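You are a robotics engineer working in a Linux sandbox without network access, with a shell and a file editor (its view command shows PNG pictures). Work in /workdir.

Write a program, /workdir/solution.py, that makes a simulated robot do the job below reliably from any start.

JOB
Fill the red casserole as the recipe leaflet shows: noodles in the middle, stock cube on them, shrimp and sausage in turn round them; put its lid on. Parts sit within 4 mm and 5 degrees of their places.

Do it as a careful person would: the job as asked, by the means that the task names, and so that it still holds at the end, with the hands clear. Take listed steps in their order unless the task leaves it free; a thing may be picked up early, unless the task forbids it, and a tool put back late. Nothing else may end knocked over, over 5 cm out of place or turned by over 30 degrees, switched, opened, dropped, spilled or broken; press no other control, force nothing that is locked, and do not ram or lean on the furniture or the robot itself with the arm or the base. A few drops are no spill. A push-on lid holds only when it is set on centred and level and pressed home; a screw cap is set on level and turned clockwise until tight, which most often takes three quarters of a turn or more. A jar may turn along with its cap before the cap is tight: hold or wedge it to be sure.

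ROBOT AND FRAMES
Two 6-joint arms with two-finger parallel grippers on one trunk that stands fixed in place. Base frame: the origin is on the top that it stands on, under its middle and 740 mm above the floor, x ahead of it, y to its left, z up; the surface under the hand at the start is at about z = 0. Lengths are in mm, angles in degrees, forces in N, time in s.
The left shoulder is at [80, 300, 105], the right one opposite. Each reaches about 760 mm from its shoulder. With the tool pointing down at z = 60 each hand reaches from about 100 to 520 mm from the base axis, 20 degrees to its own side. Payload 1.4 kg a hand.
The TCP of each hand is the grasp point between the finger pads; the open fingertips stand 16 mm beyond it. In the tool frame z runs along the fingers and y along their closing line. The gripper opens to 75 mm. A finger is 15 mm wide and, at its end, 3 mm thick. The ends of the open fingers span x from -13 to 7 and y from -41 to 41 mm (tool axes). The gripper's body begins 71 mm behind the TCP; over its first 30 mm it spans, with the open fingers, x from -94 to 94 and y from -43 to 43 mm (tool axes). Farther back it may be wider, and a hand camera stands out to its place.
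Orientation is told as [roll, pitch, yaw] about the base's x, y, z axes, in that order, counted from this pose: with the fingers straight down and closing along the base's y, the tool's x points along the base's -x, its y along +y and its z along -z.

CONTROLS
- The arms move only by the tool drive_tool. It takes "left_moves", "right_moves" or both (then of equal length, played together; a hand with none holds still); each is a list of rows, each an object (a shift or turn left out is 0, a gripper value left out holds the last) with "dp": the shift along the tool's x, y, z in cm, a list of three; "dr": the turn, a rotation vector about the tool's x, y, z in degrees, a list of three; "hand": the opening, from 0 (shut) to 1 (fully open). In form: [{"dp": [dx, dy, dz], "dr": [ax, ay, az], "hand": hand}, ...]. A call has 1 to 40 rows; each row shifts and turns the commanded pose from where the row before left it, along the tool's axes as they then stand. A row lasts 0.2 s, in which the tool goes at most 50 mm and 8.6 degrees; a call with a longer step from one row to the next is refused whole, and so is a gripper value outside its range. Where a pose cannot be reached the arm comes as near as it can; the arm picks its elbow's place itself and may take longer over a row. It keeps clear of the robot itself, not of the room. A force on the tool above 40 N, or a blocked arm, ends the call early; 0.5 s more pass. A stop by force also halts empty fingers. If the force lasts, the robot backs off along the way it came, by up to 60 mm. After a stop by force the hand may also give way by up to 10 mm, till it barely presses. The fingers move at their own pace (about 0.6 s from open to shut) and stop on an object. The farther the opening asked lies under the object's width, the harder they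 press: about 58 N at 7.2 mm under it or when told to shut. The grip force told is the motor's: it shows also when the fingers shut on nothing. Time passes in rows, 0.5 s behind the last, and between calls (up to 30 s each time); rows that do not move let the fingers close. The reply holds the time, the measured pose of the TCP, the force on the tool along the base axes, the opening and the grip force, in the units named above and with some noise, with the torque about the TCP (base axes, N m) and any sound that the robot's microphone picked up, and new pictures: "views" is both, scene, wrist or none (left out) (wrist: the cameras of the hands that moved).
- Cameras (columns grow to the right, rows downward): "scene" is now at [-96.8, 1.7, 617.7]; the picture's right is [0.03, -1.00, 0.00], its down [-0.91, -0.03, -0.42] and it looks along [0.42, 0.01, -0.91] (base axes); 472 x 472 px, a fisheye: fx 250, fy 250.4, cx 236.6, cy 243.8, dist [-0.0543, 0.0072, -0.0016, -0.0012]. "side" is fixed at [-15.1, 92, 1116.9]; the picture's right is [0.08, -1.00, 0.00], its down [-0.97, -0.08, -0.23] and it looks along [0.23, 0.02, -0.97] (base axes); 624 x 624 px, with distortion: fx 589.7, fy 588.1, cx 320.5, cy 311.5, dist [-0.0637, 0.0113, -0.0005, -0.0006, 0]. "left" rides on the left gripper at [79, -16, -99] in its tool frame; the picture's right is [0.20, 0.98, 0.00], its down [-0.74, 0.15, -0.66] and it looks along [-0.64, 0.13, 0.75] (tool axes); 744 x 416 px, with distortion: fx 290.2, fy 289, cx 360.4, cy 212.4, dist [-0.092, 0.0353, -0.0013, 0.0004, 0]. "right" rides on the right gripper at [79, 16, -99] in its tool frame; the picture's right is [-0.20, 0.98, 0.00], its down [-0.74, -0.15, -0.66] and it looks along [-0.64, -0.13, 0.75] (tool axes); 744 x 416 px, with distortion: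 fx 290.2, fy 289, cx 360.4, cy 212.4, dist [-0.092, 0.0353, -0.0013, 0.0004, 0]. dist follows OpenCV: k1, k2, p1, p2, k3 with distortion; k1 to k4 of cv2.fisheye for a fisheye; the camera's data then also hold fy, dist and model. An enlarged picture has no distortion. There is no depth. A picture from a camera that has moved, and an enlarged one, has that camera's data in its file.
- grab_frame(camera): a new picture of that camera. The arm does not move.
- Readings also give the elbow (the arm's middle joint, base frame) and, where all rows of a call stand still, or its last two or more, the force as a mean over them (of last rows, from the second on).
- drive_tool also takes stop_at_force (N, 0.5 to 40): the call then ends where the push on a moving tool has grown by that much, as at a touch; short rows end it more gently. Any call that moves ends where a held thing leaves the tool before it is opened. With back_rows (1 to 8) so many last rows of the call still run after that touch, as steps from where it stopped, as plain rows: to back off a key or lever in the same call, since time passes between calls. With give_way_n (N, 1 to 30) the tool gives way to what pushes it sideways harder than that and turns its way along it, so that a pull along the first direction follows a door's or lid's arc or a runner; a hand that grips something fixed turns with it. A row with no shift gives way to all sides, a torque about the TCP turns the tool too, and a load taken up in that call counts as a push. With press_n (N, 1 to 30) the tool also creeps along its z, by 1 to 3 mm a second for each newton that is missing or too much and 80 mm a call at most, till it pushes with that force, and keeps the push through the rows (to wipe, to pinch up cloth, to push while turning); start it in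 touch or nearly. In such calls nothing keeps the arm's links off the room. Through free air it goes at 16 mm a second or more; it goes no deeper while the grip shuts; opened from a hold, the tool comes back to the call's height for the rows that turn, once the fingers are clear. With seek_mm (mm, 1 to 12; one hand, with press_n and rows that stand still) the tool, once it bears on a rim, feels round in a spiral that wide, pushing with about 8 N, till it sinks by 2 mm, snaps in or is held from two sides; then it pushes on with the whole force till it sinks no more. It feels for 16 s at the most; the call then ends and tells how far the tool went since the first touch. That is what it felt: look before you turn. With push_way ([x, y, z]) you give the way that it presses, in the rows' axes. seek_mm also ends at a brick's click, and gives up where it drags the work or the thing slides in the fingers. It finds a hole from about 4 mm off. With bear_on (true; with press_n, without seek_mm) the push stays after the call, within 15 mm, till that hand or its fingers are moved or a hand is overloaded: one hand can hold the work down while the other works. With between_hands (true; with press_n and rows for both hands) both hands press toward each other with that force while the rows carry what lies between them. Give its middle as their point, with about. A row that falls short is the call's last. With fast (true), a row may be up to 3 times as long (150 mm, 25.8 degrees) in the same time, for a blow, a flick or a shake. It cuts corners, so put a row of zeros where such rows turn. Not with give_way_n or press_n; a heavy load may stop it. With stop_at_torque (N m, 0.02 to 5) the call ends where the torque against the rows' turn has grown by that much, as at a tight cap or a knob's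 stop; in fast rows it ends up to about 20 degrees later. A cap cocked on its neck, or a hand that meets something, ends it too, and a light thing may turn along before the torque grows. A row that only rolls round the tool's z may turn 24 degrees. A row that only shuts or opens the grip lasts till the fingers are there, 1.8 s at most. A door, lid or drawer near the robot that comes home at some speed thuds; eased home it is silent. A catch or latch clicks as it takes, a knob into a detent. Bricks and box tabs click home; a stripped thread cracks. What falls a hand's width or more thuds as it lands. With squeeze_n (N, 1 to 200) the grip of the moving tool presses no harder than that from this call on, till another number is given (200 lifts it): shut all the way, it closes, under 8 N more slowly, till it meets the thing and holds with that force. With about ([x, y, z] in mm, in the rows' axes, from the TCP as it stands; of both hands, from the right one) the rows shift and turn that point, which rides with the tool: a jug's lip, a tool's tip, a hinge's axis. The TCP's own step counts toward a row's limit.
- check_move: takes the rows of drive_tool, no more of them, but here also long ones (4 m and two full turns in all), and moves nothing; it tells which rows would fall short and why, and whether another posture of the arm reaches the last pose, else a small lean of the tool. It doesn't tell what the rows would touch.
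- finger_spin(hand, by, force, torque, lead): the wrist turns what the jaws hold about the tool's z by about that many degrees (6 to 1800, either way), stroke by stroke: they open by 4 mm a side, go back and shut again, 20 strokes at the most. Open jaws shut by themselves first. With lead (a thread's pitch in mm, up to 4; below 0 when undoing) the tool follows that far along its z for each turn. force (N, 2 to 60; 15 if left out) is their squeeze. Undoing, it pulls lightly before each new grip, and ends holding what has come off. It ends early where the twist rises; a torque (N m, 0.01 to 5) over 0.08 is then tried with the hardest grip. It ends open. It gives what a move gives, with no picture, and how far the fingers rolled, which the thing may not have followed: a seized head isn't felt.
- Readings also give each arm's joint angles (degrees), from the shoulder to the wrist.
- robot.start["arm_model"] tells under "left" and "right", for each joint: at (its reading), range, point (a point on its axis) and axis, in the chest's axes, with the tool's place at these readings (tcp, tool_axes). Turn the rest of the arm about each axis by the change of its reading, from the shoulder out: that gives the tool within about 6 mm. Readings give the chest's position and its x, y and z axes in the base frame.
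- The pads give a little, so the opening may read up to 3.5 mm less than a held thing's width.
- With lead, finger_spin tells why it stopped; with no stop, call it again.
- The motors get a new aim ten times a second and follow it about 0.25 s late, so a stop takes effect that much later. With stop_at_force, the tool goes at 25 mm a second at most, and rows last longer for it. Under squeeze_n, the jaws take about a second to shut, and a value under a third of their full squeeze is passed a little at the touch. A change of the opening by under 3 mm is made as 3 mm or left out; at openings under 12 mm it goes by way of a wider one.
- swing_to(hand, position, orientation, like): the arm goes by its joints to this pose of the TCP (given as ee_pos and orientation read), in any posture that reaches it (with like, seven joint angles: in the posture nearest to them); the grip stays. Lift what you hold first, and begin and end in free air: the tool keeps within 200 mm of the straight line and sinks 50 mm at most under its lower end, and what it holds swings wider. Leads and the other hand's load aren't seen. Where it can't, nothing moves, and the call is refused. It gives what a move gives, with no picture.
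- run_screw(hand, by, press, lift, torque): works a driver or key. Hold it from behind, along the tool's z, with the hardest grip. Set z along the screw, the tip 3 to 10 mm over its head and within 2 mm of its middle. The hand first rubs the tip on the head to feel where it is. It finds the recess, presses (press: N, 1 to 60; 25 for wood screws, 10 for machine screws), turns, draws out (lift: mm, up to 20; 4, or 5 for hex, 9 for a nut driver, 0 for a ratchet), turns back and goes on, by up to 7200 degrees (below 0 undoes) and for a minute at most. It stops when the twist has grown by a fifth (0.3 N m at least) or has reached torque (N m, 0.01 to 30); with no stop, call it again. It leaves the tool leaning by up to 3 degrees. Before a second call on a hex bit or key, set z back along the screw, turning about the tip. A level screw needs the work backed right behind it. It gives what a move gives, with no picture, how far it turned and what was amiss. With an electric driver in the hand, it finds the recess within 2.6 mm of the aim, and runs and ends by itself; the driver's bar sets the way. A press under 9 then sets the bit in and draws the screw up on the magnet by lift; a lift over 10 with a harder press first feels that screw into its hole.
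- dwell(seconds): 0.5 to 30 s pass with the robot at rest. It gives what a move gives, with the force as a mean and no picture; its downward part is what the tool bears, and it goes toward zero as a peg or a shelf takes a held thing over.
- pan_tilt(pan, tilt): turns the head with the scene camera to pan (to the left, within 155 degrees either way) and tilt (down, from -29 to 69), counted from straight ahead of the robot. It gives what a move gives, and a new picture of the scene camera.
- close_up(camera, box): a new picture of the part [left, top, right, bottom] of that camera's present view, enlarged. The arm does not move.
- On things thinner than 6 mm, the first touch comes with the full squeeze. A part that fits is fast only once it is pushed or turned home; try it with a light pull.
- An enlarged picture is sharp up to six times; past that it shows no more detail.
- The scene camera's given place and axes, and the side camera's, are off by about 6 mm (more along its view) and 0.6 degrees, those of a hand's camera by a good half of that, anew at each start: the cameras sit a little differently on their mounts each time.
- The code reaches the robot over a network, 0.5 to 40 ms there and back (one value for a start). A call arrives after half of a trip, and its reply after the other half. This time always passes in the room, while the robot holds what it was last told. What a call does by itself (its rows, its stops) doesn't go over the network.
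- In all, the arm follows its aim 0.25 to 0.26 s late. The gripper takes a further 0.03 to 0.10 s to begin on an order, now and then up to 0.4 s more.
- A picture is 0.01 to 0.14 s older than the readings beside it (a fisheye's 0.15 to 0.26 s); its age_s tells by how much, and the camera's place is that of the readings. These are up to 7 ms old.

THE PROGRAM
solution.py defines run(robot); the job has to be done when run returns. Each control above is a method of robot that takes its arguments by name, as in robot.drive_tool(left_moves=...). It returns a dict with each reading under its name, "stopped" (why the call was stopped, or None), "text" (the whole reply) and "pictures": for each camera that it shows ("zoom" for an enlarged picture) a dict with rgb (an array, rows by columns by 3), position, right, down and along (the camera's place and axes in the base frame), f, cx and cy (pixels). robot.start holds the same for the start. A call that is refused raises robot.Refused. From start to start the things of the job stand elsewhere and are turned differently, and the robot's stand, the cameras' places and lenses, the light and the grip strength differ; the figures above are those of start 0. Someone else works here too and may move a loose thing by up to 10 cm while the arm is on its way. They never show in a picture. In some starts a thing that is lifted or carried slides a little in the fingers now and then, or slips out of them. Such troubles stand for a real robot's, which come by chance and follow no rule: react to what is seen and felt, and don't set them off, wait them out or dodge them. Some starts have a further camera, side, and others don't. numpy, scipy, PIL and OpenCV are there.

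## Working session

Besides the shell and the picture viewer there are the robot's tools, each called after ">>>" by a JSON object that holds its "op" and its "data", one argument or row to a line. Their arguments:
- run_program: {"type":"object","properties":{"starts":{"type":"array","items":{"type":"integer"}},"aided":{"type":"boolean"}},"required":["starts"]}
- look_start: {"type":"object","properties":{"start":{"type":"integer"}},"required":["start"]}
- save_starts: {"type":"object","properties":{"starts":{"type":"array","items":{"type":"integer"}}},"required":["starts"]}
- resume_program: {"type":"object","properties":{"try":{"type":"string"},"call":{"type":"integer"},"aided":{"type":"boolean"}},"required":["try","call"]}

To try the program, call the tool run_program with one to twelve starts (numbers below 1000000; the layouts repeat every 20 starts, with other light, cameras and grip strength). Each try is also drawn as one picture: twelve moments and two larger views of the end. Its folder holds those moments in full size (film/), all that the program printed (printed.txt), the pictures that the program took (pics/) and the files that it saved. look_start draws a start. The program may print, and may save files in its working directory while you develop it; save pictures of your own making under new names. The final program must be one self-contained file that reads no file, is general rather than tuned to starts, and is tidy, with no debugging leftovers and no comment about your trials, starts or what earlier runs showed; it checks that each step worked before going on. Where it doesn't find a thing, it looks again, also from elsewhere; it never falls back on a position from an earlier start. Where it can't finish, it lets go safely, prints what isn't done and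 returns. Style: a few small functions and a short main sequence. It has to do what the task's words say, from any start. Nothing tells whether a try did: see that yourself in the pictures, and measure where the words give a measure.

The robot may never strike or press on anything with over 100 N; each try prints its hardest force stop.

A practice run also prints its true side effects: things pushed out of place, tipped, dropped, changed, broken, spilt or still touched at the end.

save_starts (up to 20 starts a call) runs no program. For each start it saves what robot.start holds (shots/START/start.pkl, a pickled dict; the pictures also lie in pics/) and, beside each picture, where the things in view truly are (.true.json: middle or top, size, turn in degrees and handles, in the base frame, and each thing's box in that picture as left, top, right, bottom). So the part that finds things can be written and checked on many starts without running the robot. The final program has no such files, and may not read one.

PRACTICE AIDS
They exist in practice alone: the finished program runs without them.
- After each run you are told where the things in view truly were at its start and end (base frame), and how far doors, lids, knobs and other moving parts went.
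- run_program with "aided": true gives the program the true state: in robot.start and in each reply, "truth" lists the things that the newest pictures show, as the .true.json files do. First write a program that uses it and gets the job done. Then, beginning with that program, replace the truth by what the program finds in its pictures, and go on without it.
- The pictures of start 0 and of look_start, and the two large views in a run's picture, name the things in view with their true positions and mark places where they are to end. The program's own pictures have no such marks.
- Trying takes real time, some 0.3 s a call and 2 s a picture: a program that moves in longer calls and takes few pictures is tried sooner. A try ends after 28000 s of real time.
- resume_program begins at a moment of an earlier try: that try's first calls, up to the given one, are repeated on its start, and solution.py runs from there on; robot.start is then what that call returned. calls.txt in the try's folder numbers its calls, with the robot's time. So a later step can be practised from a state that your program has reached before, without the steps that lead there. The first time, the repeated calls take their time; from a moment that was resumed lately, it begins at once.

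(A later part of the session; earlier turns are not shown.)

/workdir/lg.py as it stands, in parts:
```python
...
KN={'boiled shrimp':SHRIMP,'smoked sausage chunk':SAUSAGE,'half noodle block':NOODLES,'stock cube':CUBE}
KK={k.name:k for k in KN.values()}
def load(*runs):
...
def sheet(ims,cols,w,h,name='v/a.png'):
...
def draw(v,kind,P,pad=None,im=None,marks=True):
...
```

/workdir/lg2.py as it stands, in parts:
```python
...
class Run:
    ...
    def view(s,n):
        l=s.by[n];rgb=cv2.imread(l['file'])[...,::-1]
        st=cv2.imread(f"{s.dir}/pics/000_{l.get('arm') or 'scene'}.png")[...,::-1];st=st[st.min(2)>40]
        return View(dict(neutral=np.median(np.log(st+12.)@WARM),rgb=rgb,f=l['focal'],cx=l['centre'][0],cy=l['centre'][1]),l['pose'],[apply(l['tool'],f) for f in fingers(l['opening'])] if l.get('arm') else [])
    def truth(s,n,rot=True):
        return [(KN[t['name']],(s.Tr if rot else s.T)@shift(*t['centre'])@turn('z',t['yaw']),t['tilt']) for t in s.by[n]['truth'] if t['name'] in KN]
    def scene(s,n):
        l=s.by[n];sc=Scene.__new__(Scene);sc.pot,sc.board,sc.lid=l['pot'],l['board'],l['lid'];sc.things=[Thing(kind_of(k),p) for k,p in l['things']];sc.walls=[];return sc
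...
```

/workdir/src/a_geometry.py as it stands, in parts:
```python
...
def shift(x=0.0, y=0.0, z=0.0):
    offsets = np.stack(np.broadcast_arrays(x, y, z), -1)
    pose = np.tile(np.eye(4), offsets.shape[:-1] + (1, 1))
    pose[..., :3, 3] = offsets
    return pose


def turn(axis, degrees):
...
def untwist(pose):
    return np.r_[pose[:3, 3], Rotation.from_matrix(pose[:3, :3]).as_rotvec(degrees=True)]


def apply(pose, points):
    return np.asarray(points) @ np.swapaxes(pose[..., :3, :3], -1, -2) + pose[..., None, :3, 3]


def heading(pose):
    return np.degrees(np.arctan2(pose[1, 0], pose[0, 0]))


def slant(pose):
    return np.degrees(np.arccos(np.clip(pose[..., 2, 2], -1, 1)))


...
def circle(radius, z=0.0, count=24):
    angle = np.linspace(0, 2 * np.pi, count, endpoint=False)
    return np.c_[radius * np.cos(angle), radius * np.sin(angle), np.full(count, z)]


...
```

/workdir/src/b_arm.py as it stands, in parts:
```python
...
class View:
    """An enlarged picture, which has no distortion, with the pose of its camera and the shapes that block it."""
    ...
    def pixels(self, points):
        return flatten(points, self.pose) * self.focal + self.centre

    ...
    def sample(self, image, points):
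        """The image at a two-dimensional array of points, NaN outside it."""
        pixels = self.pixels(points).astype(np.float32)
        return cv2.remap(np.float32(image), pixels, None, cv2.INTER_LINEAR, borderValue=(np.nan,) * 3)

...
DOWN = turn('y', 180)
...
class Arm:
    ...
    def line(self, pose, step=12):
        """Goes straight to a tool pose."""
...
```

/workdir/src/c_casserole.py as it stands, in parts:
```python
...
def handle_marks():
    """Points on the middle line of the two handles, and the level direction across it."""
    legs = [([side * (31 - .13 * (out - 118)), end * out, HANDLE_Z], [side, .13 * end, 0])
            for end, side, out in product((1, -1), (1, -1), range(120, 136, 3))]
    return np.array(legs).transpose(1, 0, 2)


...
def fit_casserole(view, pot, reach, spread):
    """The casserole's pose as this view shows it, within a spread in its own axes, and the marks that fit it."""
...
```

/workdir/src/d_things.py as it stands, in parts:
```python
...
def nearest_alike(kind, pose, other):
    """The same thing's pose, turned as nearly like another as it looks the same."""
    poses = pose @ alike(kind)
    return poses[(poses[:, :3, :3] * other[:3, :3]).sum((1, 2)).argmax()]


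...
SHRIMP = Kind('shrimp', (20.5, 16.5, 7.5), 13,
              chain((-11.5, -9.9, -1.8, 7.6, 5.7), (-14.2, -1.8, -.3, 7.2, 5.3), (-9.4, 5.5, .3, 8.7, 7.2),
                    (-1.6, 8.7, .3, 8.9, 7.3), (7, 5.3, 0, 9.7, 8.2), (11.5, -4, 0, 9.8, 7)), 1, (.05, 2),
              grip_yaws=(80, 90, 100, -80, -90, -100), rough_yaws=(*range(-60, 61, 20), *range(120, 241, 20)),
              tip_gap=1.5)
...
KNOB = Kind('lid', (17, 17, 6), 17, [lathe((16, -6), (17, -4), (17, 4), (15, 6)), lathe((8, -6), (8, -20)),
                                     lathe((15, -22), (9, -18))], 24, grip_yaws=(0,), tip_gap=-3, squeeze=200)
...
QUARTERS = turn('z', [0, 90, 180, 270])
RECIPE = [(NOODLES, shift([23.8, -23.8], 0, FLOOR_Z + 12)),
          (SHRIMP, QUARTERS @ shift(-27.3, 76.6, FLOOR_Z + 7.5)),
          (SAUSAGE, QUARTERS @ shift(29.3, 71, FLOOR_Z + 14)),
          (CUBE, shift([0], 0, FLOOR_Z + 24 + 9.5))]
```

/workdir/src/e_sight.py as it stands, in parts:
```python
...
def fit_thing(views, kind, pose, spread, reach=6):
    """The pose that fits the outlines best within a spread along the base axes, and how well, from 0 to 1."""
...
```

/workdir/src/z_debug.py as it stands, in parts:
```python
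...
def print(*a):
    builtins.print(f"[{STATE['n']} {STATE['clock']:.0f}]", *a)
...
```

View /workdir/v/a.png

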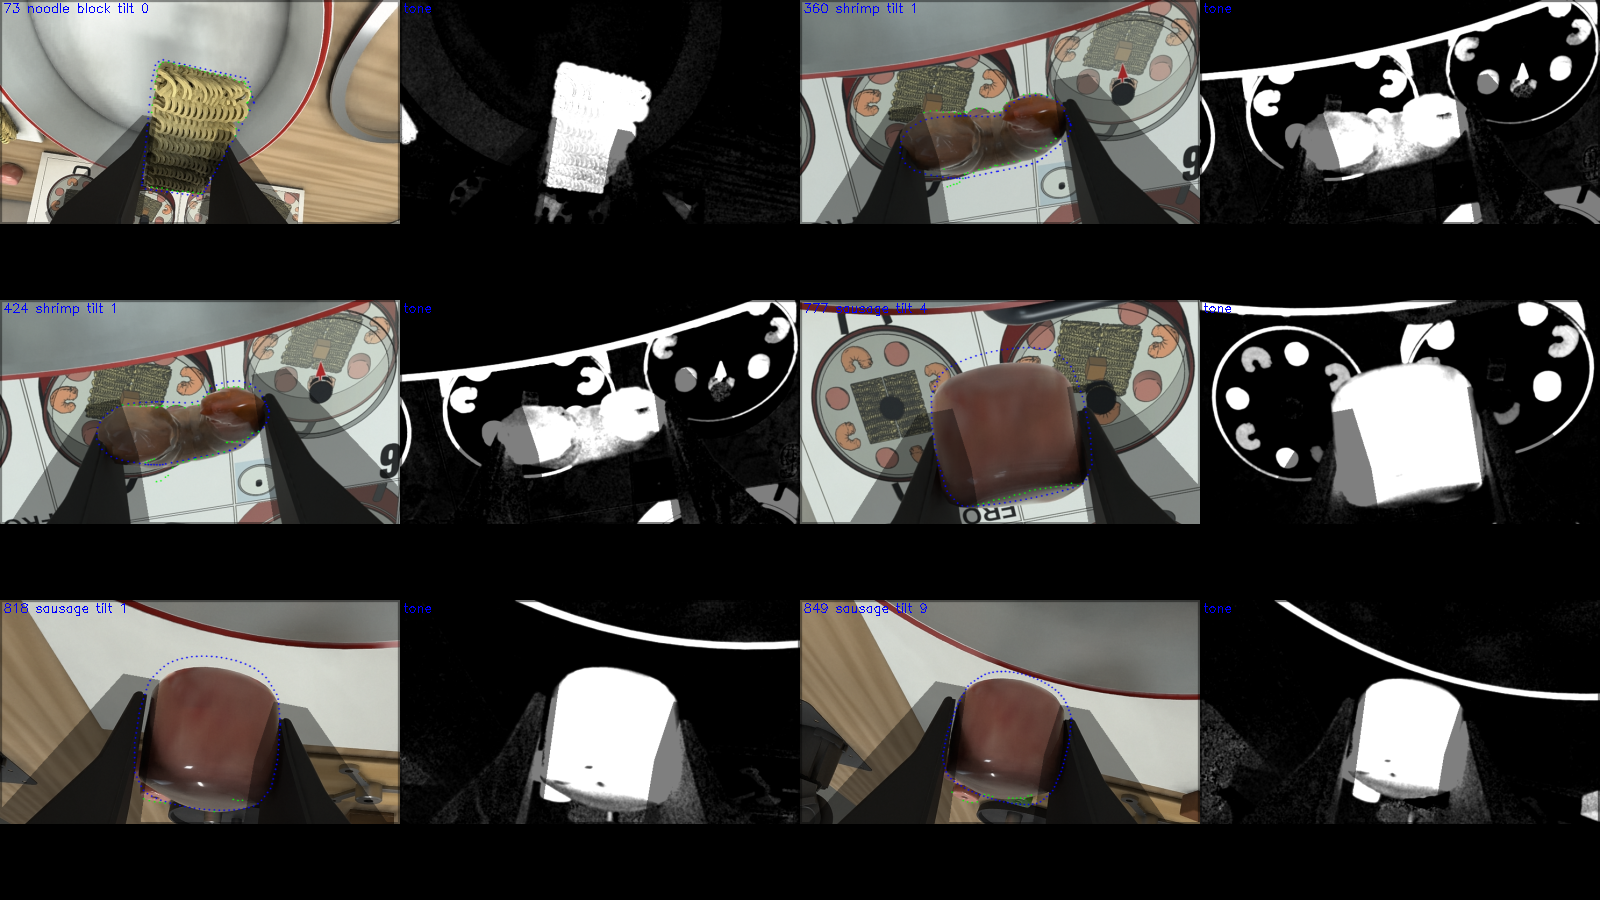

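```bash
cd /workdir && cat > t25.py <<'E'
# placement error with other hold estimators
from lg2 import *
rows=[]
for name in sys.argv[1:]:
    R=Run(name);C,N=pickle.load(open(R.dir+'/calls.pkl','rb'));C={c[0]:c for c in C}
    for e in N:
        if e['tag']!='down' or norm((e['goal']-R.pot0)[:2,3])>110: continue
        n=e['n'];k=KK.get(e['kind'],KNOB);nxt=min(l['n'] for l in R.log if l['n']>n)
        T=[R.Tr@shift(*t['centre'])@turn('z',t['yaw'])@shift(z=23*(k is KNOB)) for t in C[n][3] if t['name'] in KN and KN[t['name']] is k]
        T=nearest_alike(k,min(T,key=lambda p:norm((p-e['goal'])[:3,3])),e['goal'])
        l=[l for l in R.log if l['n']<n and 'check_load' in l['by']][-1];h0=l['load'][1];v=R.view(l['n'])
        y=e['tool'][:3,1]*[1,1,0];y/=norm(y);x=np.cross(y,[0,0,-1])
        def err(h,error=e['error']):
            B=inv(error)@e['tool']@h;d=(T-B)[:3,3];return np.r_[d@x,d@y,d[2],0 if k.turns>4 else (heading(T)-heading(B)+180)%360-180]
        p,q=fit_thing([v],k,l['tool']@h0,[1.5,1.5,.3,.3,.3,3],5)
        out=[err(e['hold']),err(h0),err(inv(l['tool'])@p),err(h0,np.eye(4))]
        rows.append((k.name,slant(e['tool']@DOWN),out))
        print(f"{name[-1]} {n:4d} {k.name[:4]} {e['arm'][0]} {slant(e['tool']@DOWN):3.0f}",*[' '.join(f'{a:4.1f}' for a in o)+' |' for o in out])
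for kn in KK:
  for lo,hi in((0,25),(25,60)):
    A=np.array([r[2] for r in rows if r[0]==kn and lo<=r[1]<hi])
    if len(A): print(kn,lo,len(A),np.sqrt((A**2).mean(0)).round(1).tolist())
E
python3 t25.py 019_start0 019_start1 019_start2; python3 - <<'E'
import json,glob
for s in (20,21,22):
    f=glob.glob(f'/workdir/shots/{s}/pics/*side*.true.json') or glob.glob(f'/workdir/shots/{s}/pics/*.true.json')
    if f:
        T=json.load(open(f[0]));T=T if isinstance(T,list) else T.get('things',T)
        print([t for t in T if 'casserole' in t['name']])
E
ls shots
```

```text
0   85 nood r  14  0.9  0.1  2.8 -1.0 | -0.9 -0.5  1.6 -0.6 |  0.5 -0.3  1.7 -1.4 | -0.5 -0.5  1.7 -0.6 |
0  148 nood l   2  3.3 -1.7  4.5  0.0 |  2.2 -0.8  2.9  0.7 |  2.6 -1.2  3.0  0.6 |  2.2 -0.6  2.9  0.7 |
0  216 shri l   1  0.6 -0.3  0.3  3.9 |  1.4  0.2 -0.7  3.1 |  0.2 -0.1 -0.6  3.7 |  1.4  0.2 -0.7  3.1 |
0  251 shri l   1  0.2 -1.8  0.6  3.3 |  0.4 -1.0  0.1  2.1 | -0.0 -1.6  0.1  3.0 |  0.3 -0.7  0.0  2.1 |
0  284 shri l   3  1.2 -1.6  1.3  1.9 |  2.7 -0.9  0.9  0.2 |  1.0 -1.5  0.9  2.0 |  1.7  0.0  0.8  0.2 |
0  320 shri r   3 -0.1  2.5  0.9  3.0 |  0.3  2.6  0.3  3.1 | -0.4  2.5  0.2  3.0 | -0.1  3.0 -0.1  2.8 |
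0  410 shri l   1  0.8 -0.2  0.7  1.1 |  0.5  0.4  0.2 -0.4 |  0.6  0.1  0.3  1.0 |  0.3 -0.5  0.3 -0.3 |
0  446 shri l  40  0.7  0.2  0.9  0.9 |  0.5  0.2  0.1  0.9 | -0.3  0.4  0.3  1.0 |  0.6  0.2  0.1  0.7 |
0  490 shri r  41 -1.0 -1.5  2.1 -1.0 | -1.3 -1.6  2.1 -1.5 | -1.1 -1.5  2.0 -1.2 | -1.1 -1.5  2.3 -1.6 |
0  522 saus r   2 -0.7  0.9  1.4  0.0 |  1.2  2.1  0.5  0.0 | -1.2  1.4  0.4  0.0 |  1.1  2.6  0.5  0.0 |
0  552 saus r  34 -0.7  1.3  4.3  0.0 | -0.1  0.5  3.3  0.0 | -0.7  0.9  3.4  0.0 |  0.1  0.9  3.2  0.0 |
0  589 saus r  37 -1.2 -1.6  6.1  0.0 |  1.2 -2.0  2.2  0.0 |  1.3 -2.2  2.2  0.0 |  1.6 -1.7  2.1  0.0 |
0  798 saus l   0 -1.3 -1.1 -0.7  0.0 |  2.1 -1.5 -2.2  0.0 | -0.4 -2.5 -2.1  0.0 |  1.7 -1.2 -2.2  0.0 |
0  869 stoc r  13 -2.2  0.9  1.2 -1.0 | -2.9  0.9  1.1 -1.0 | -2.2  0.9  1.1 -1.0 | -2.9  0.6  1.1 -1.0 |
0  910 lid l  12 -3.7  0.7 -3.4  0.0 |  0.9 -0.3  0.4  0.0 | -1.0  0.3  0.4  0.0 |  0.4 -1.0  0.5  0.0 |
1   82 nood r  13  1.3 -0.1  1.8  0.1 | -1.5  0.4  0.4  0.9 |  0.6 -0.1  0.5  0.0 | -1.0  0.1  0.3  0.9 |
1  110 nood l  12  5.5 -0.9  3.5 -0.1 |  2.8 -0.5  2.7 -0.6 |  4.7 -0.6  2.8  0.3 |  2.5 -0.9  2.7 -0.6 |
1  135 nood l  12  5.5 -0.5  2.6  0.0 |  2.6 -0.3  1.3 -1.0 |  4.2 -0.2  1.3  0.7 |  1.8 -0.5  1.3 -1.0 |
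1  158 nood l  12  4.2 -1.0  2.4  1.0 |  1.4 -0.8  1.1  0.4 |  3.1 -1.0  1.1  1.5 |  1.0 -1.2  1.3  0.4 |
1  183 nood l  11  5.0 -0.5  2.7  0.9 |  2.1 -0.3  1.4 -0.2 |  3.9 -0.2  1.5  1.3 |  1.6 -0.5  1.6 -0.2 |
1  208 nood l  12  4.4 -1.0  2.3  1.0 |  1.8 -0.8  0.9  0.3 |  3.5 -0.9  1.0  1.3 |  1.4 -0.8  1.1  0.3 |
1  234 nood l  12  5.8 -0.9  2.8  0.0 |  2.7 -0.7  1.8 -0.7 |  4.7 -0.7  1.8  0.5 |  1.8 -0.9  1.8 -0.7 |
1  257 nood l  12  4.4 -0.3  3.2  0.9 |  1.6  0.0  1.9  0.1 |  3.2 -0.0  1.9  1.5 |  1.0 -0.4  1.8  0.1 |
1  297 nood r  13  0.8  1.1  1.1  0.1 | -1.9  1.1  1.2  0.5 |  0.7  1.1  1.3  0.1 | -1.2  0.5  1.3  0.5 |
1  428 shri l   2 -0.2  0.5  0.6  2.1 |  0.1  1.2  0.5  0.6 | -0.2  0.7  0.5  2.4 |  0.9  0.3 -0.3  0.8 |
1  459 shri r   2 -0.0 -1.8  0.1  2.0 | -1.3 -0.2 -0.6  1.5 | -0.4 -1.6 -0.6  1.5 | -1.8 -1.4 -0.8  1.5 |
1  493 shri r  42 -2.1  1.4  1.0  1.0 | -2.4  1.9  0.9  1.0 | -2.5  1.1  0.9  1.4 | -0.1  0.6  0.2  1.0 |
1  564 shri l   2 -0.7 -1.4 -0.6  2.2 | -0.1 -1.2 -1.7  1.5 | -1.2 -1.2 -1.6  1.8 |  0.6 -0.8 -2.6  1.7 |
1  617 saus r  36 -1.3  3.2  3.9  0.0 |  0.2  3.4  1.4  0.0 |  0.2  3.5  1.5  0.0 | -0.3 -0.6  1.5  0.0 |
1  646 saus r  40  1.7  0.1  3.5  0.0 |  1.5  0.3  4.2  0.0 |  2.3  0.2  4.0  0.0 |  1.8 -0.5  3.5  0.0 |
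1  737 saus r  36 -1.3  1.0  2.5  0.0 | -0.7  0.6  1.7  0.0 | -1.2  0.9  1.8  0.0 |  0.0  0.2  1.3  0.0 |
1  772 saus l  46  2.7  0.8  2.3  0.0 |  2.8  0.4  2.6  0.0 |  2.8  0.5  2.6  0.0 |  2.0 -0.6  2.5  0.0 |
1  811 saus r   1  3.2 -1.4  2.9  0.0 |  3.3 -1.6  3.0  0.0 |  3.3 -1.5  3.0  0.0 |  1.6 -1.4  2.8  0.0 |
1  903 saus r   3 -0.3 -0.3  1.2  0.0 | -0.4 -0.2  1.3  0.0 | -0.4 -0.1  1.3  0.0 | -1.1 -0.7  0.9  0.0 |
2   77 nood l  12  5.3 -0.4  3.6 -0.0 |  2.6  0.7  3.6 -0.7 |  5.1 -0.3  3.6  0.3 |  2.0  0.8  3.4 -0.7 |
2  102 nood l  12  3.9  0.1  1.7  0.1 |  1.2  1.0  0.5 -0.8 |  3.4  0.6  0.5  0.7 |  2.2  1.5  0.5 -0.7 |
2  127 nood l  13  2.2 -0.3  1.7  1.0 | -0.6  0.4  0.8 -0.2 |  1.8 -0.2  0.8  1.2 |  0.1  0.9  1.1 -0.2 |
2  169 nood r  21  1.2  1.6  2.8  0.0 | -2.3  0.1  2.2  0.4 |  0.6  0.7  2.3 -1.4 | -1.2  0.0  0.2  0.4 |
2  242 shri l   1  0.3 -2.1 -0.3  2.2 |  0.6 -1.6 -1.0  1.1 | -0.0 -2.0 -0.9  2.1 |  0.3 -1.5 -1.1  1.2 |
2  279 shri l  49  0.8  2.0  1.9  0.1 | -0.1  0.0  0.0 -0.6 |  0.1 -0.2  0.0 -0.6 |  0.5  0.8 -0.5 -0.6 |
2  374 shri r  47  1.1  3.2  3.1  1.8 |  0.9  1.0  2.6  1.4 |  0.5  2.6  2.8  1.2 |  1.0  0.6  2.0  1.4 |
2  428 shri r  48  2.6  2.1  3.9  2.1 |  2.7 -0.2  2.4  1.8 |  1.6  0.1  2.7  1.6 |  3.2 -0.8  0.9  1.8 |
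2  465 shri r  48  3.3  3.1  1.7  2.2 |  3.3  1.0  0.6  1.8 |  2.7  2.0  0.8  1.3 |  3.4  0.4  0.0  1.8 |
2  508 shri r  51  4.4  3.7  1.9  2.1 |  3.4  0.8  1.0  1.5 |  3.2  2.3  1.2  0.7 |  4.0  0.0 -0.6  1.5 |
2  543 shri l  42 -0.3  2.5  1.1  0.9 | -1.5  1.8  1.3  0.6 | -0.5  2.3  1.2  1.3 | -1.1  0.9  0.7  0.6 |
2  606 shri l   1  0.2  0.6  1.0  0.7 |  1.4  1.0  0.1 -1.0 | -0.1  0.8  0.2  0.7 |  1.2  1.6 -0.1 -1.0 |
2  699 shri l  40 -1.0  0.2  1.3 -0.3 | -0.9 -0.4  1.1 -1.0 | -1.3  0.0  1.2 -0.3 | -0.2 -0.6  0.2 -1.1 |
2  738 saus l   2 -1.6 -0.5 -0.4  0.0 |  1.2 -0.9 -1.7  0.0 | -2.1 -0.9 -1.7  0.0 |  1.2 -0.8 -2.0  0.0 |
2  783 saus r  45  0.2  0.9  5.2  0.0 |  0.9  0.8  2.4  0.0 |  0.8  0.7  2.5  0.0 |  2.7  0.9 -0.1  0.0 |
2  824 saus l  36 -0.9 -1.6  3.5  0.0 |  0.2 -0.9  1.8  0.0 | -0.6 -0.3  1.9  0.0 |  0.8 -1.3  1.0  0.0 |
2  853 saus l  33  1.9 -0.4  2.5  0.0 |  1.0 -1.5  3.7  0.0 |  0.6 -2.0  3.8  0.0 |  1.8 -0.6  3.3  0.0 |
2  901 saus r  45  1.8  1.2  2.9  0.0 |  1.3  1.5  2.0  0.0 |  1.0  1.1  2.1  0.0 |  3.0  3.4  0.7  0.0 |
2  930 saus l   1  0.0 -0.2 -1.3  0.0 |  0.1  0.2 -1.2  0.0 | -0.1  0.2 -1.2  0.0 | -0.4  0.6 -0.9  0.0 |
2  961 stoc r  29  0.6  0.8  0.0 -0.2 |  1.5 -0.6 -1.8 -0.2 | -1.4  0.4 -1.6 -0.3 |  2.5 -0.8 -1.9 -0.1 |
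2 1005 lid l  11 -5.8  1.5 -1.0  0.0 | -3.3  0.5  2.9  0.0 | -3.6  0.8  2.8  0.0 | -2.6  0.2  2.5  0.0 |
shrimp 0 10 [[0.6, 1.5, 0.7, 2.4], [1.2, 1.2, 0.8, 1.8], [0.6, 1.4, 0.7, 2.3], [1.0, 1.3, 1.0, 1.7]]
shrimp 25 10 [[2.1, 2.3, 2.1, 1.4], [2.0, 1.1, 1.5, 1.3], [1.7, 1.6, 1.6, 1.1], [2.0, 0.7, 1.1, 1.3]]
sausage 0 6 [[1.6, 0.9, 1.5, 0.0], [1.7, 1.3, 1.8, 0.0], [1.7, 1.3, 1.8, 0.0], [1.3, 1.4, 1.7, 0.0]]
sausage 25 10 [[1.5, 1.4, 3.9, 0.0], [1.3, 1.5, 2.7, 0.0], [1.4, 1.6, 2.7, 0.0], [1.7, 1.4, 2.2, 0.0]]
noodle block 0 15 [[4.0, 0.9, 2.8, 0.6], [2.0, 0.6, 1.8, 0.6], [3.2, 0.7, 1.9, 1.0], [1.6, 0.8, 1.8, 0.6]]
stock cube 0 1 [[2.2, 0.9, 1.2, 1.0], [2.9, 0.9, 1.1, 1.0], [2.2, 0.9, 1.1, 1.0], [2.9, 0.6, 1.1, 1.0]]
stock cube 25 1 [[0.6, 0.8, 0.0, 0.2], [1.5, 0.6, 1.8, 0.2], [1.4, 0.4, 1.6, 0.3], [2.5, 0.8, 1.9, 0.1]]
0
1
10
11
12
13
14
15
16
17
18
19
2
3
4
5
6
7
8
9
```

```bash
cd /workdir && cat leaf.py; python3 -c "
import cv2;print(cv2.imread('v/above.png').shape)"; ls v; python3 - <<'E'
import json,glob
for s in range(0,20,3):
    f=glob.glob(f'/workdir/shots/{s}/**/*scene*.true.json',recursive=True)
    T=json.load(open(f[0]));T=T if isinstance(T,list) else T.get('things',T)
    print([{k:v for k,v in t.items() if k!='box'} for t in T if t['name']=='red casserole'])
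E
```

```text
import cv2, numpy as np
from scipy.optimize import least_squares
from scipy.ndimage import map_coordinates
def fitline(g,p,q,w=3):
    p=np.array(p,float);q=np.array(q,float);d=(q-p)/np.linalg.norm(q-p);n=np.array([-d[1],d[0]])
    pts=[]
    for t in np.linspace(.08,.92,80):
        c=p+t*(q-p);s=np.arange(-w,w+.01,.1)
        v=map_coordinates(g,[c[1]+s*n[1],c[0]+s*n[0]],order=3)
        pts.append(c+n*s[np.argmin(v)])
    vx,vy,x,y=cv2.fitLine(np.array(pts,np.float32),cv2.DIST_HUBER,0,.01,.01).ravel()
    return np.cross([x,y,1],[x+vx,y+vy,1])
def rect(path,c,W=1200,H=1500):
    im=cv2.imread(path);g=cv2.cvtColor(im,cv2.COLOR_BGR2GRAY).astype(float)
    for _ in range(2):
        L=[fitline(g,c[i],c[(i+1)%4],2.5) for i in range(4)]
        c=[np.cross(L[i-1],L[i]) for i in range(4)];c=[x[:2]/x[2] for x in c]
    print(np.round(c,1))
    Hm=cv2.getPerspectiveTransform(np.float32(c),np.float32([[0,0],[W,0],[W,H],[0,H]]))
    return cv2.warpPerspective(im,Hm,(W,H),flags=cv2.INTER_CUBIC)
if __name__=='__main__':
    a=rect('runs/004_start4/pics/004_zoom.png',[(91,95),(505,60),(488,515),(106,548)])
    cv2.imwrite('v/above.png',a)
    k=624/700
    b=rect('runs/003_start0/pics/004_zoom.png',[(93*k,14*k),(668*k,46*k),(566*k,649*k),(37*k,617*k)])
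    cv2.imwrite('v/above_b.png',b)
    cv2.imwrite('v/a.png',cv2.resize(np.hstack([a,b]),None,fx=.75,fy=.75))
(1500, 1200, 3)
a.png
above.png
above_b.png
side0.png
side1.png
side2.png
side3.png
side4.png
[{'name': 'red casserole', 'centre': [271.0, 150.0, 34.0], 'size': [225.0, 303.0, 68.0], 'yaw': -90.0, 'tilt': 0, 'foot_top_z': [0.0, 68.0]}]
[{'name': 'red casserole', 'centre': [249.0, 39.0, 34.0], 'size': [225.0, 303.0, 68.0], 'yaw': -90.0, 'tilt': 0, 'foot_top_z': [0.0, 68.0]}]
[{'name': 'red casserole', 'centre': [367.0, -54.0, 34.0], 'size': [225.0, 303.0, 68.0], 'yaw': -91.0, 'tilt': 0, 'foot_top_z': [0.0, 68.0]}]
[{'name': 'red casserole', 'centre': [352.0, 247.0, 34.0], 'size': [225.0, 303.0, 68.0], 'yaw': -90.0, 'tilt': 0, 'foot_top_z': [0.0, 68.0]}]
[{'name': 'red casserole', 'centre': [354.0, 193.0, 34.0], 'size': [225.0, 303.0, 68.0], 'yaw': -89.0, 'tilt': 0, 'foot_top_z': [0.0, 68.0]}]
[{'name': 'red casserole', 'centre': [321.0, 100.0, 34.0], 'size': [225.0, 303.0, 68.0], 'yaw': -90.0, 'tilt': 0, 'foot_top_z': [0.0, 68.0]}]
[{'name': 'red casserole', 'centre': [365.0, 44.0, 34.0], 'size': [225.0, 303.0, 68.0], 'yaw': -88.0, 'tilt': 0, 'foot_top_z': [0.0, 68.0]}]
```

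View /workdir/v/above.png

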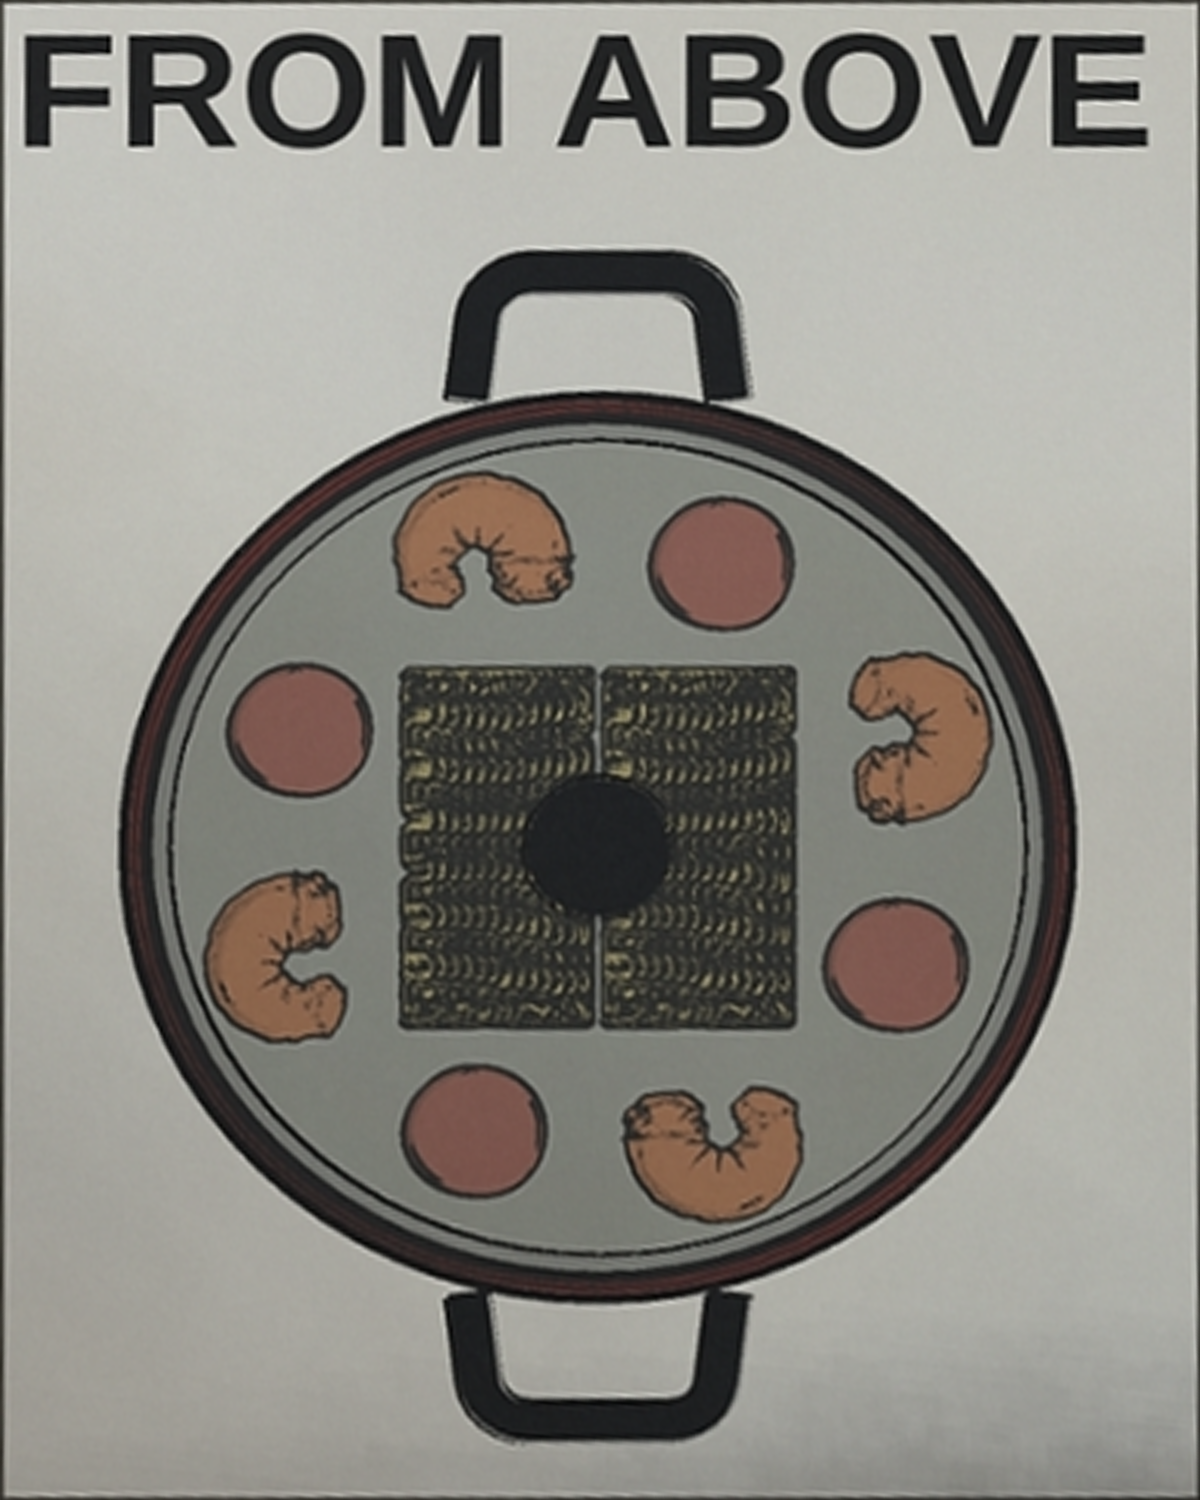

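```bash
cd /workdir && cat > t26.py <<'E'
from lg2 import *
from scipy.ndimage import map_coordinates
out=[]
for f in('v/above.png','v/above_b.png'):
    im=cv2.imread(f)[...,::-1].astype(np.float32);g=cv2.GaussianBlur(im.mean(2),(0,0),1.5)
    # outer edge of the pot
    c=np.array([598,847.]);pts=[]
    for a in np.radians([a for a in range(0,360,4) if abs(a%180-90)>22]):
        r=np.arange(108,119,.05);p=c+np.c_[r*np.cos(a)*4.24,r*np.sin(a)*4.035];v=map_coordinates(g,p.T[::-1],order=1);pts.append(p[np.argmax(np.gradient(v))])
    pts=np.array(pts);x=least_squares(lambda x:(norm((pts-x[:2])/x[2:],axis=1)-113)*4,[598,847,4.24,4.035],loss='soft_l1').x
    print(f,x.round(3))
    S=5;M=np.float32([[x[2]/S,0,x[0]-x[2]/S*700],[0,x[3]/S,x[1]-x[3]/S*700]])
    w=cv2.warpAffine(im,M,(1401,1401),flags=cv2.INTER_LINEAR|cv2.WARP_INVERSE_MAP)
    D=20000;v=View(dict(rgb=w,neutral=0,f=S*D,cx=700,cy=700),shift(z=D)@turn('x',180))
    lg=v.logs;bg=np.median(lg[660:700,1020:1040].reshape(-1,3),0)
    far=np.clip(np.maximum((lg[...,0]-lg[...,2]-bg[0]+bg[2])/.25,(bg[1]-lg[...,1])/.5),0,1)
    globals()['tone']=lambda view,kind:far
    pic=w.astype(np.uint8).copy()
    for k,places in RECIPE[:3]:
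        for P in places:
            pose,q=fit_thing([v],k,P,[5,5,.01,.01,.01,10],3.5);d=inv(P)@pose
            print(k.name,d[:2,3].round(2),round(heading(d),1),round(q,2));draw(v,k,P,im=pic,marks=False)
    out.append(pic[150:1250,150:1250])
cv2.imwrite('v/a.png',out[0][...,::-1])
E
python3 t26.py
```

```text
v/above.png [597.9 847.8   4.2   4. ]
noodle block [0.7 0.3] -1.9 0.15
noodle block [-0.1  0.6] -0.5 0.1
shrimp [ 0.6 -1.3] -5.3 0.82
shrimp [ 0.7 -1.3] -6.2 0.8
shrimp [ 0.6 -1.5] -5.6 0.81
shrimp [ 0.6 -1.2] -6.0 0.82
sausage [-0.1 -0.9] -0.1 0.77
sausage [-0.3 -0.9] -0.0 0.79
sausage [-0.3 -0.8] -0.2 0.76
sausage [-0.2 -0.7] 0.1 0.79
v/above_b.png [597.9 847.8   4.2   4. ]
noodle block [0.  0.5] 1.4 0.15
noodle block [0.8 0.5] 0.6 0.13
shrimp [ 0.7 -1.1] -5.9 0.87
shrimp [ 0.7 -1.2] -5.8 0.88
shrimp [ 0.6 -1.3] -6.3 0.88
shrimp [ 0.6 -1.2] -6.1 0.87
sausage [-0.2 -0.8] 0.0 0.82
sausage [-0.3 -0.9] -0.0 0.83
sausage [-0.3 -0.8] 0.1 0.82
sausage [-0.2 -0.7] 0.0 0.82
```

View /workdir/v/a.png

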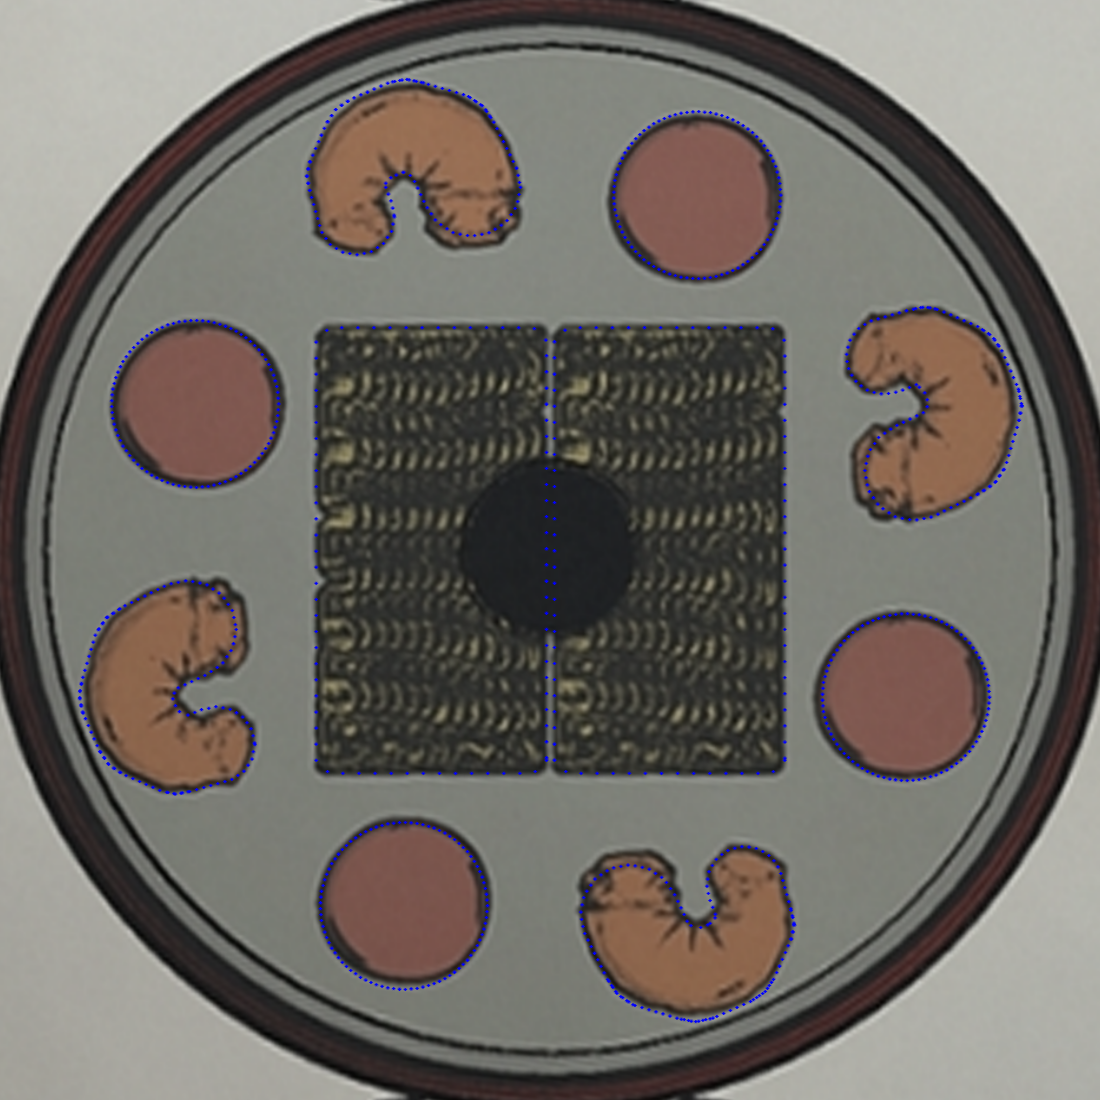

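```bash
cd /workdir && cat > t27.py <<'E'
from lg2 import *
S=10;o=np.arange(-280,281)/S;G=np.dstack([*np.meshgrid(o,-o),np.zeros((561,561))])
ims=[];acc=[];ys=[]
for name in('019_start0','019_start1','019_start2'):
    R=Run(name)
    for l in R.log:
        if 'size_up' in l['by']:
            k,P,t=min(R.truth(l['n']),key=lambda t:norm(t[1][:3,3]-l['at']))
            if k is SHRIMP and t<2:
                v=R.view(l['n']);p,q=fit_thing([v],k,P,[6,6,.5,.2,.2,15]);sight=(v.pose-p)[:3,3];ob=np.degrees(np.arctan2(norm(sight[:2]),sight[2]))
                d=heading(inv(P)@p);ys.append(d);print(name,l['n'],round(ob),round(d,1),round(q,2))
                if ob<14: acc.append(v.sample(v.rgb,apply(shift(*p[:3,3])@turn('z',heading(P)),G)))
print(np.mean(ys),np.std(ys),len(acc))
real=np.nanmean(acc,0)
dr=[]
for f in('v/above.png','v/above_b.png'):
    im=cv2.imread(f)[...,::-1].astype(np.float32)
    for Q in QUARTERS:
        W=apply(Q@shift(-27.0,76.2),G)/1.012
        dr.append(cv2.remap(im,np.float32(597.9+W[...,0]*4.24),np.float32(847.8-W[...,1]*4.035),cv2.INTER_LINEAR))
dr=np.mean(dr,0)*1.3
np.save('/tmp/shr.npy',np.array([real,dr]))
def g(im):
    im=im.clip(0,255).astype(np.uint8).copy()
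    for a in(-20.5,0,20.5): cv2.line(im,(int(280+a*S),0),(int(280+a*S),560),(0,0,255),1)
    for a in(-16.5,0,16.5): cv2.line(im,(0,int(280+a*S)),(560,int(280+a*S)),(0,0,255),1)
    return im
cv2.imwrite('v/a.png',np.hstack([g(real),g(dr),g(acc[0])])[...,::-1])
E
python3 t27.py
```

```text
019_start0 196 1 0.2 0.88
019_start0 230 0 -0.1 0.89
019_start0 261 1 0.1 0.88
019_start0 297 1 -0.0 0.88
019_start0 390 1 -0.3 0.93
019_start0 424 1 0.1 0.86
019_start0 454 15 0.5 0.92
019_start1 410 1 0.1 0.88
019_start1 441 1 -0.6 0.87
019_start1 472 1 -0.8 0.87
019_start1 506 0 0.3 0.86
019_start1 534 1 -0.1 0.88
019_start2 217 1 0.2 0.9
019_start2 255 0 0.5 0.88
019_start2 309 20 -1.3 0.87
019_start2 344 20 -0.5 0.89
019_start2 384 20 -0.6 0.87
019_start2 403 20 -0.9 0.88
019_start2 438 20 -1.2 0.89
019_start2 475 21 -0.9 0.88
019_start2 516 1 0.2 0.9
019_start2 557 1 -1.3 0.88
019_start2 581 1 -0.3 0.88
019_start2 640 1 -1.2 0.88
019_start2 672 1 -0.0 0.89
-0.319412305375501 0.5511463865446701 18
```

View /workdir/v/a.png

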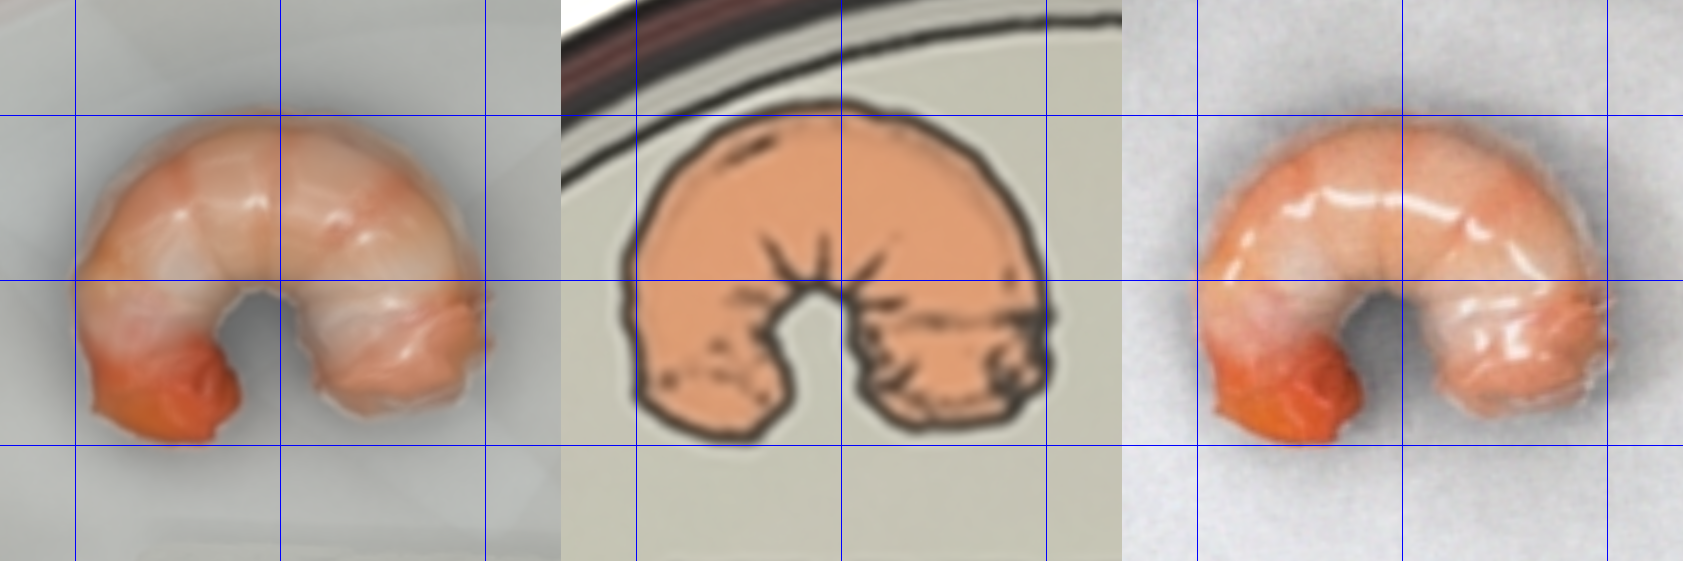

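```bash
cd /workdir && cat > t28.py <<'E'
from lg2 import *
from scipy.ndimage import map_coordinates, gaussian_filter
real,dr=np.load('/tmp/shr.npy').astype(np.float32)
# the drawing's outline: middle of the dark line
g=gaussian_filter(dr.mean(2),2);m=np.uint8((dr[...,0]-dr[...,2]>50)&(dr[...,0]>150));m=cv2.morphologyEx(m,cv2.MORPH_CLOSE,np.ones((21,21)))
c=max(cv2.findContours(m,cv2.RETR_EXTERNAL,cv2.CHAIN_APPROX_NONE)[0],key=len)[:,0].astype(float)
from scipy.ndimage import gaussian_filter1d as g1
c=g1(c,12,axis=0,mode='wrap');t=np.roll(c,-3,0)-np.roll(c,3,0);n=np.c_[-t[:,1],t[:,0]]/norm(t,axis=1)[:,None]
s=np.arange(-4,22,.5);p=c[:,None]+n[:,None]*s[:,None];v=map_coordinates(g,[p[...,1],p[...,0]],order=1)
c=g1(c+n*s[v.argmin(1)][:,None],3,axis=0,mode='wrap')[::5];n=n[::5]
R=np.dstack([gaussian_filter(real[...,i],2) for i in range(3)]);L=np.log(R)
E=np.sqrt(sum(a**2 for ch in(2*(L[...,0]-L[...,2]),L[...,1]) for a in np.gradient(ch)))
E=np.minimum(E,np.percentile(E,96))
def T(x):
    a=np.radians(x[2]);M=np.array([[np.cos(a),np.sin(a)],[-np.sin(a),np.cos(a)]]);return (c+n*x[3]-280)@M.T+280+x[:2]
from scipy.optimize import minimize
best=[]
for a in np.arange(0,9.1,1):
    r=minimize(lambda x:-map_coordinates(E,T(np.r_[x[:2],a,x[2]]).T[::-1],order=1).mean(),[5,5,-3],method='Nelder-Mead',options=dict(initial_simplex=np.array([5,5,-3])+np.vstack([np.zeros(3),4*np.eye(3)])));print(a,r.x,round(-r.fun*1e3,2));best.append((r.fun,np.r_[r.x[:2],a,r.x[2]]))
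ims=[]
for x in(best[0][1],min(best,key=lambda b:b[0])[1],best[7][1]):
    im=((real-128)*1.5+128).clip(0,255).astype(np.uint8).copy()
    for q in T(x): cv2.circle(im,tuple(np.round(q).astype(int)),1,(0,0,255),-1)
    cv2.putText(im,str(x[2]),(10,30),0,1,(0,0,0),2);ims.append(im)
cv2.imwrite('v/a.png',np.hstack(ims)[60:500,:,::-1])
E
python3 t28.py
```

```text
0.0 [ 5.5  0.3 -1.9] 45.1
1.0 [ 4.4  0.2 -2. ] 46.28
2.0 [ 3.5 -0.  -2. ] 47.03
3.0 [ 3.  -0.4 -2.2] 47.66
4.0 [ 2.6  0.  -1.8] 48.21
5.0 [ 2.   0.5 -1.3] 48.64
6.0 [ 1.5  0.7 -1. ] 48.82
7.0 [ 1.1  0.8 -0.8] 48.43
8.0 [ 0.5  0.3 -1.1] 47.32
9.0 [-1.4 -1.1 -2.4] 46.26
```

View /workdir/v/a.png

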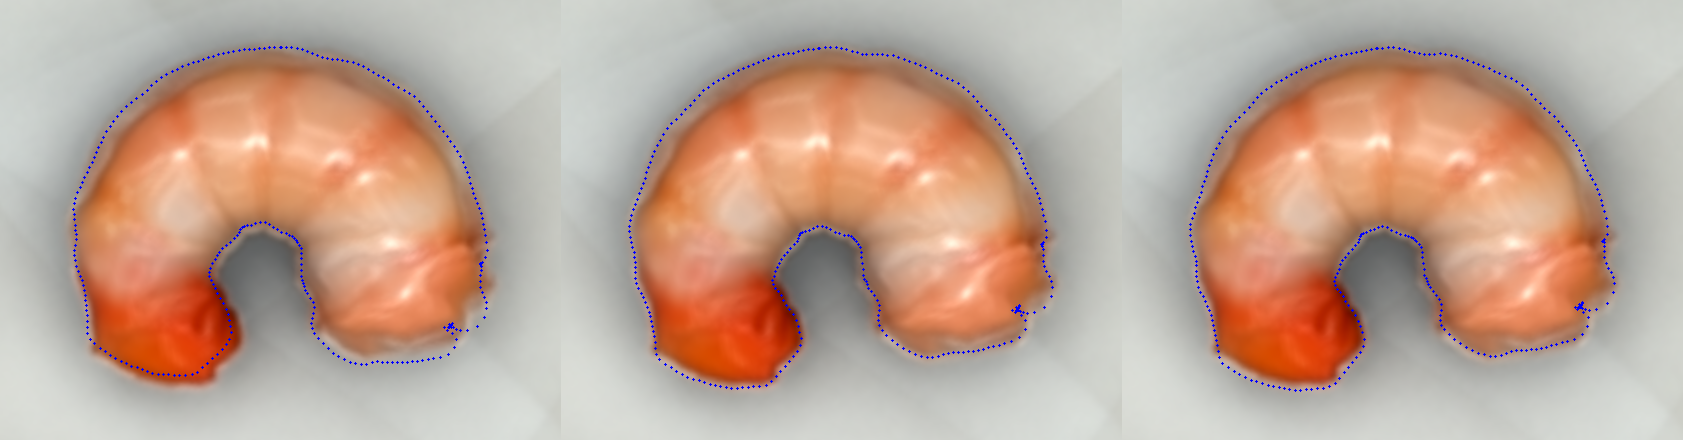

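```bash
cd /workdir
cat > t29.py <<'E'
from lg2 import *
R=Run(sys.argv[1]);ims=[]
for n in map(int,sys.argv[2:]):
    v=R.view(n);sc=R.scene(n);pot,m=fit_casserole(v,sc.pot,8,[5,5,2,.4,.4,3]);print(untwist(inv(sc.pot)@pot),m.shape,(norm(m[0][:,:2],axis=1)>112).sum())
    im=v.rgb.astype(np.uint8).copy()
    for x in v.pixels(apply(pot,handle_marks()[0])): cv2.circle(im,tuple(np.round(x).astype(int)),1,(0,0,255),-1)
    for x in m[2][:,:2]*v.focal+v.centre: cv2.circle(im,tuple(np.round(x).astype(int)),1,(0,255,0),-1)
    print(im.shape);ims.append((str(n),im));ims.append(('w',128+v.warmth*500))
sheet(ims,2,760,560)
E
python3 t29.py 019_start2 967 830
```

```text
[ 0.5 -0.   0.4  0.1  0.1  1.2] (3, 79, 3) 12
(417, 744, 3)
[ 1.3 -0.2  0.4  0.1  0.1  0.9] (3, 78, 3) 12
(417, 744, 3)
```

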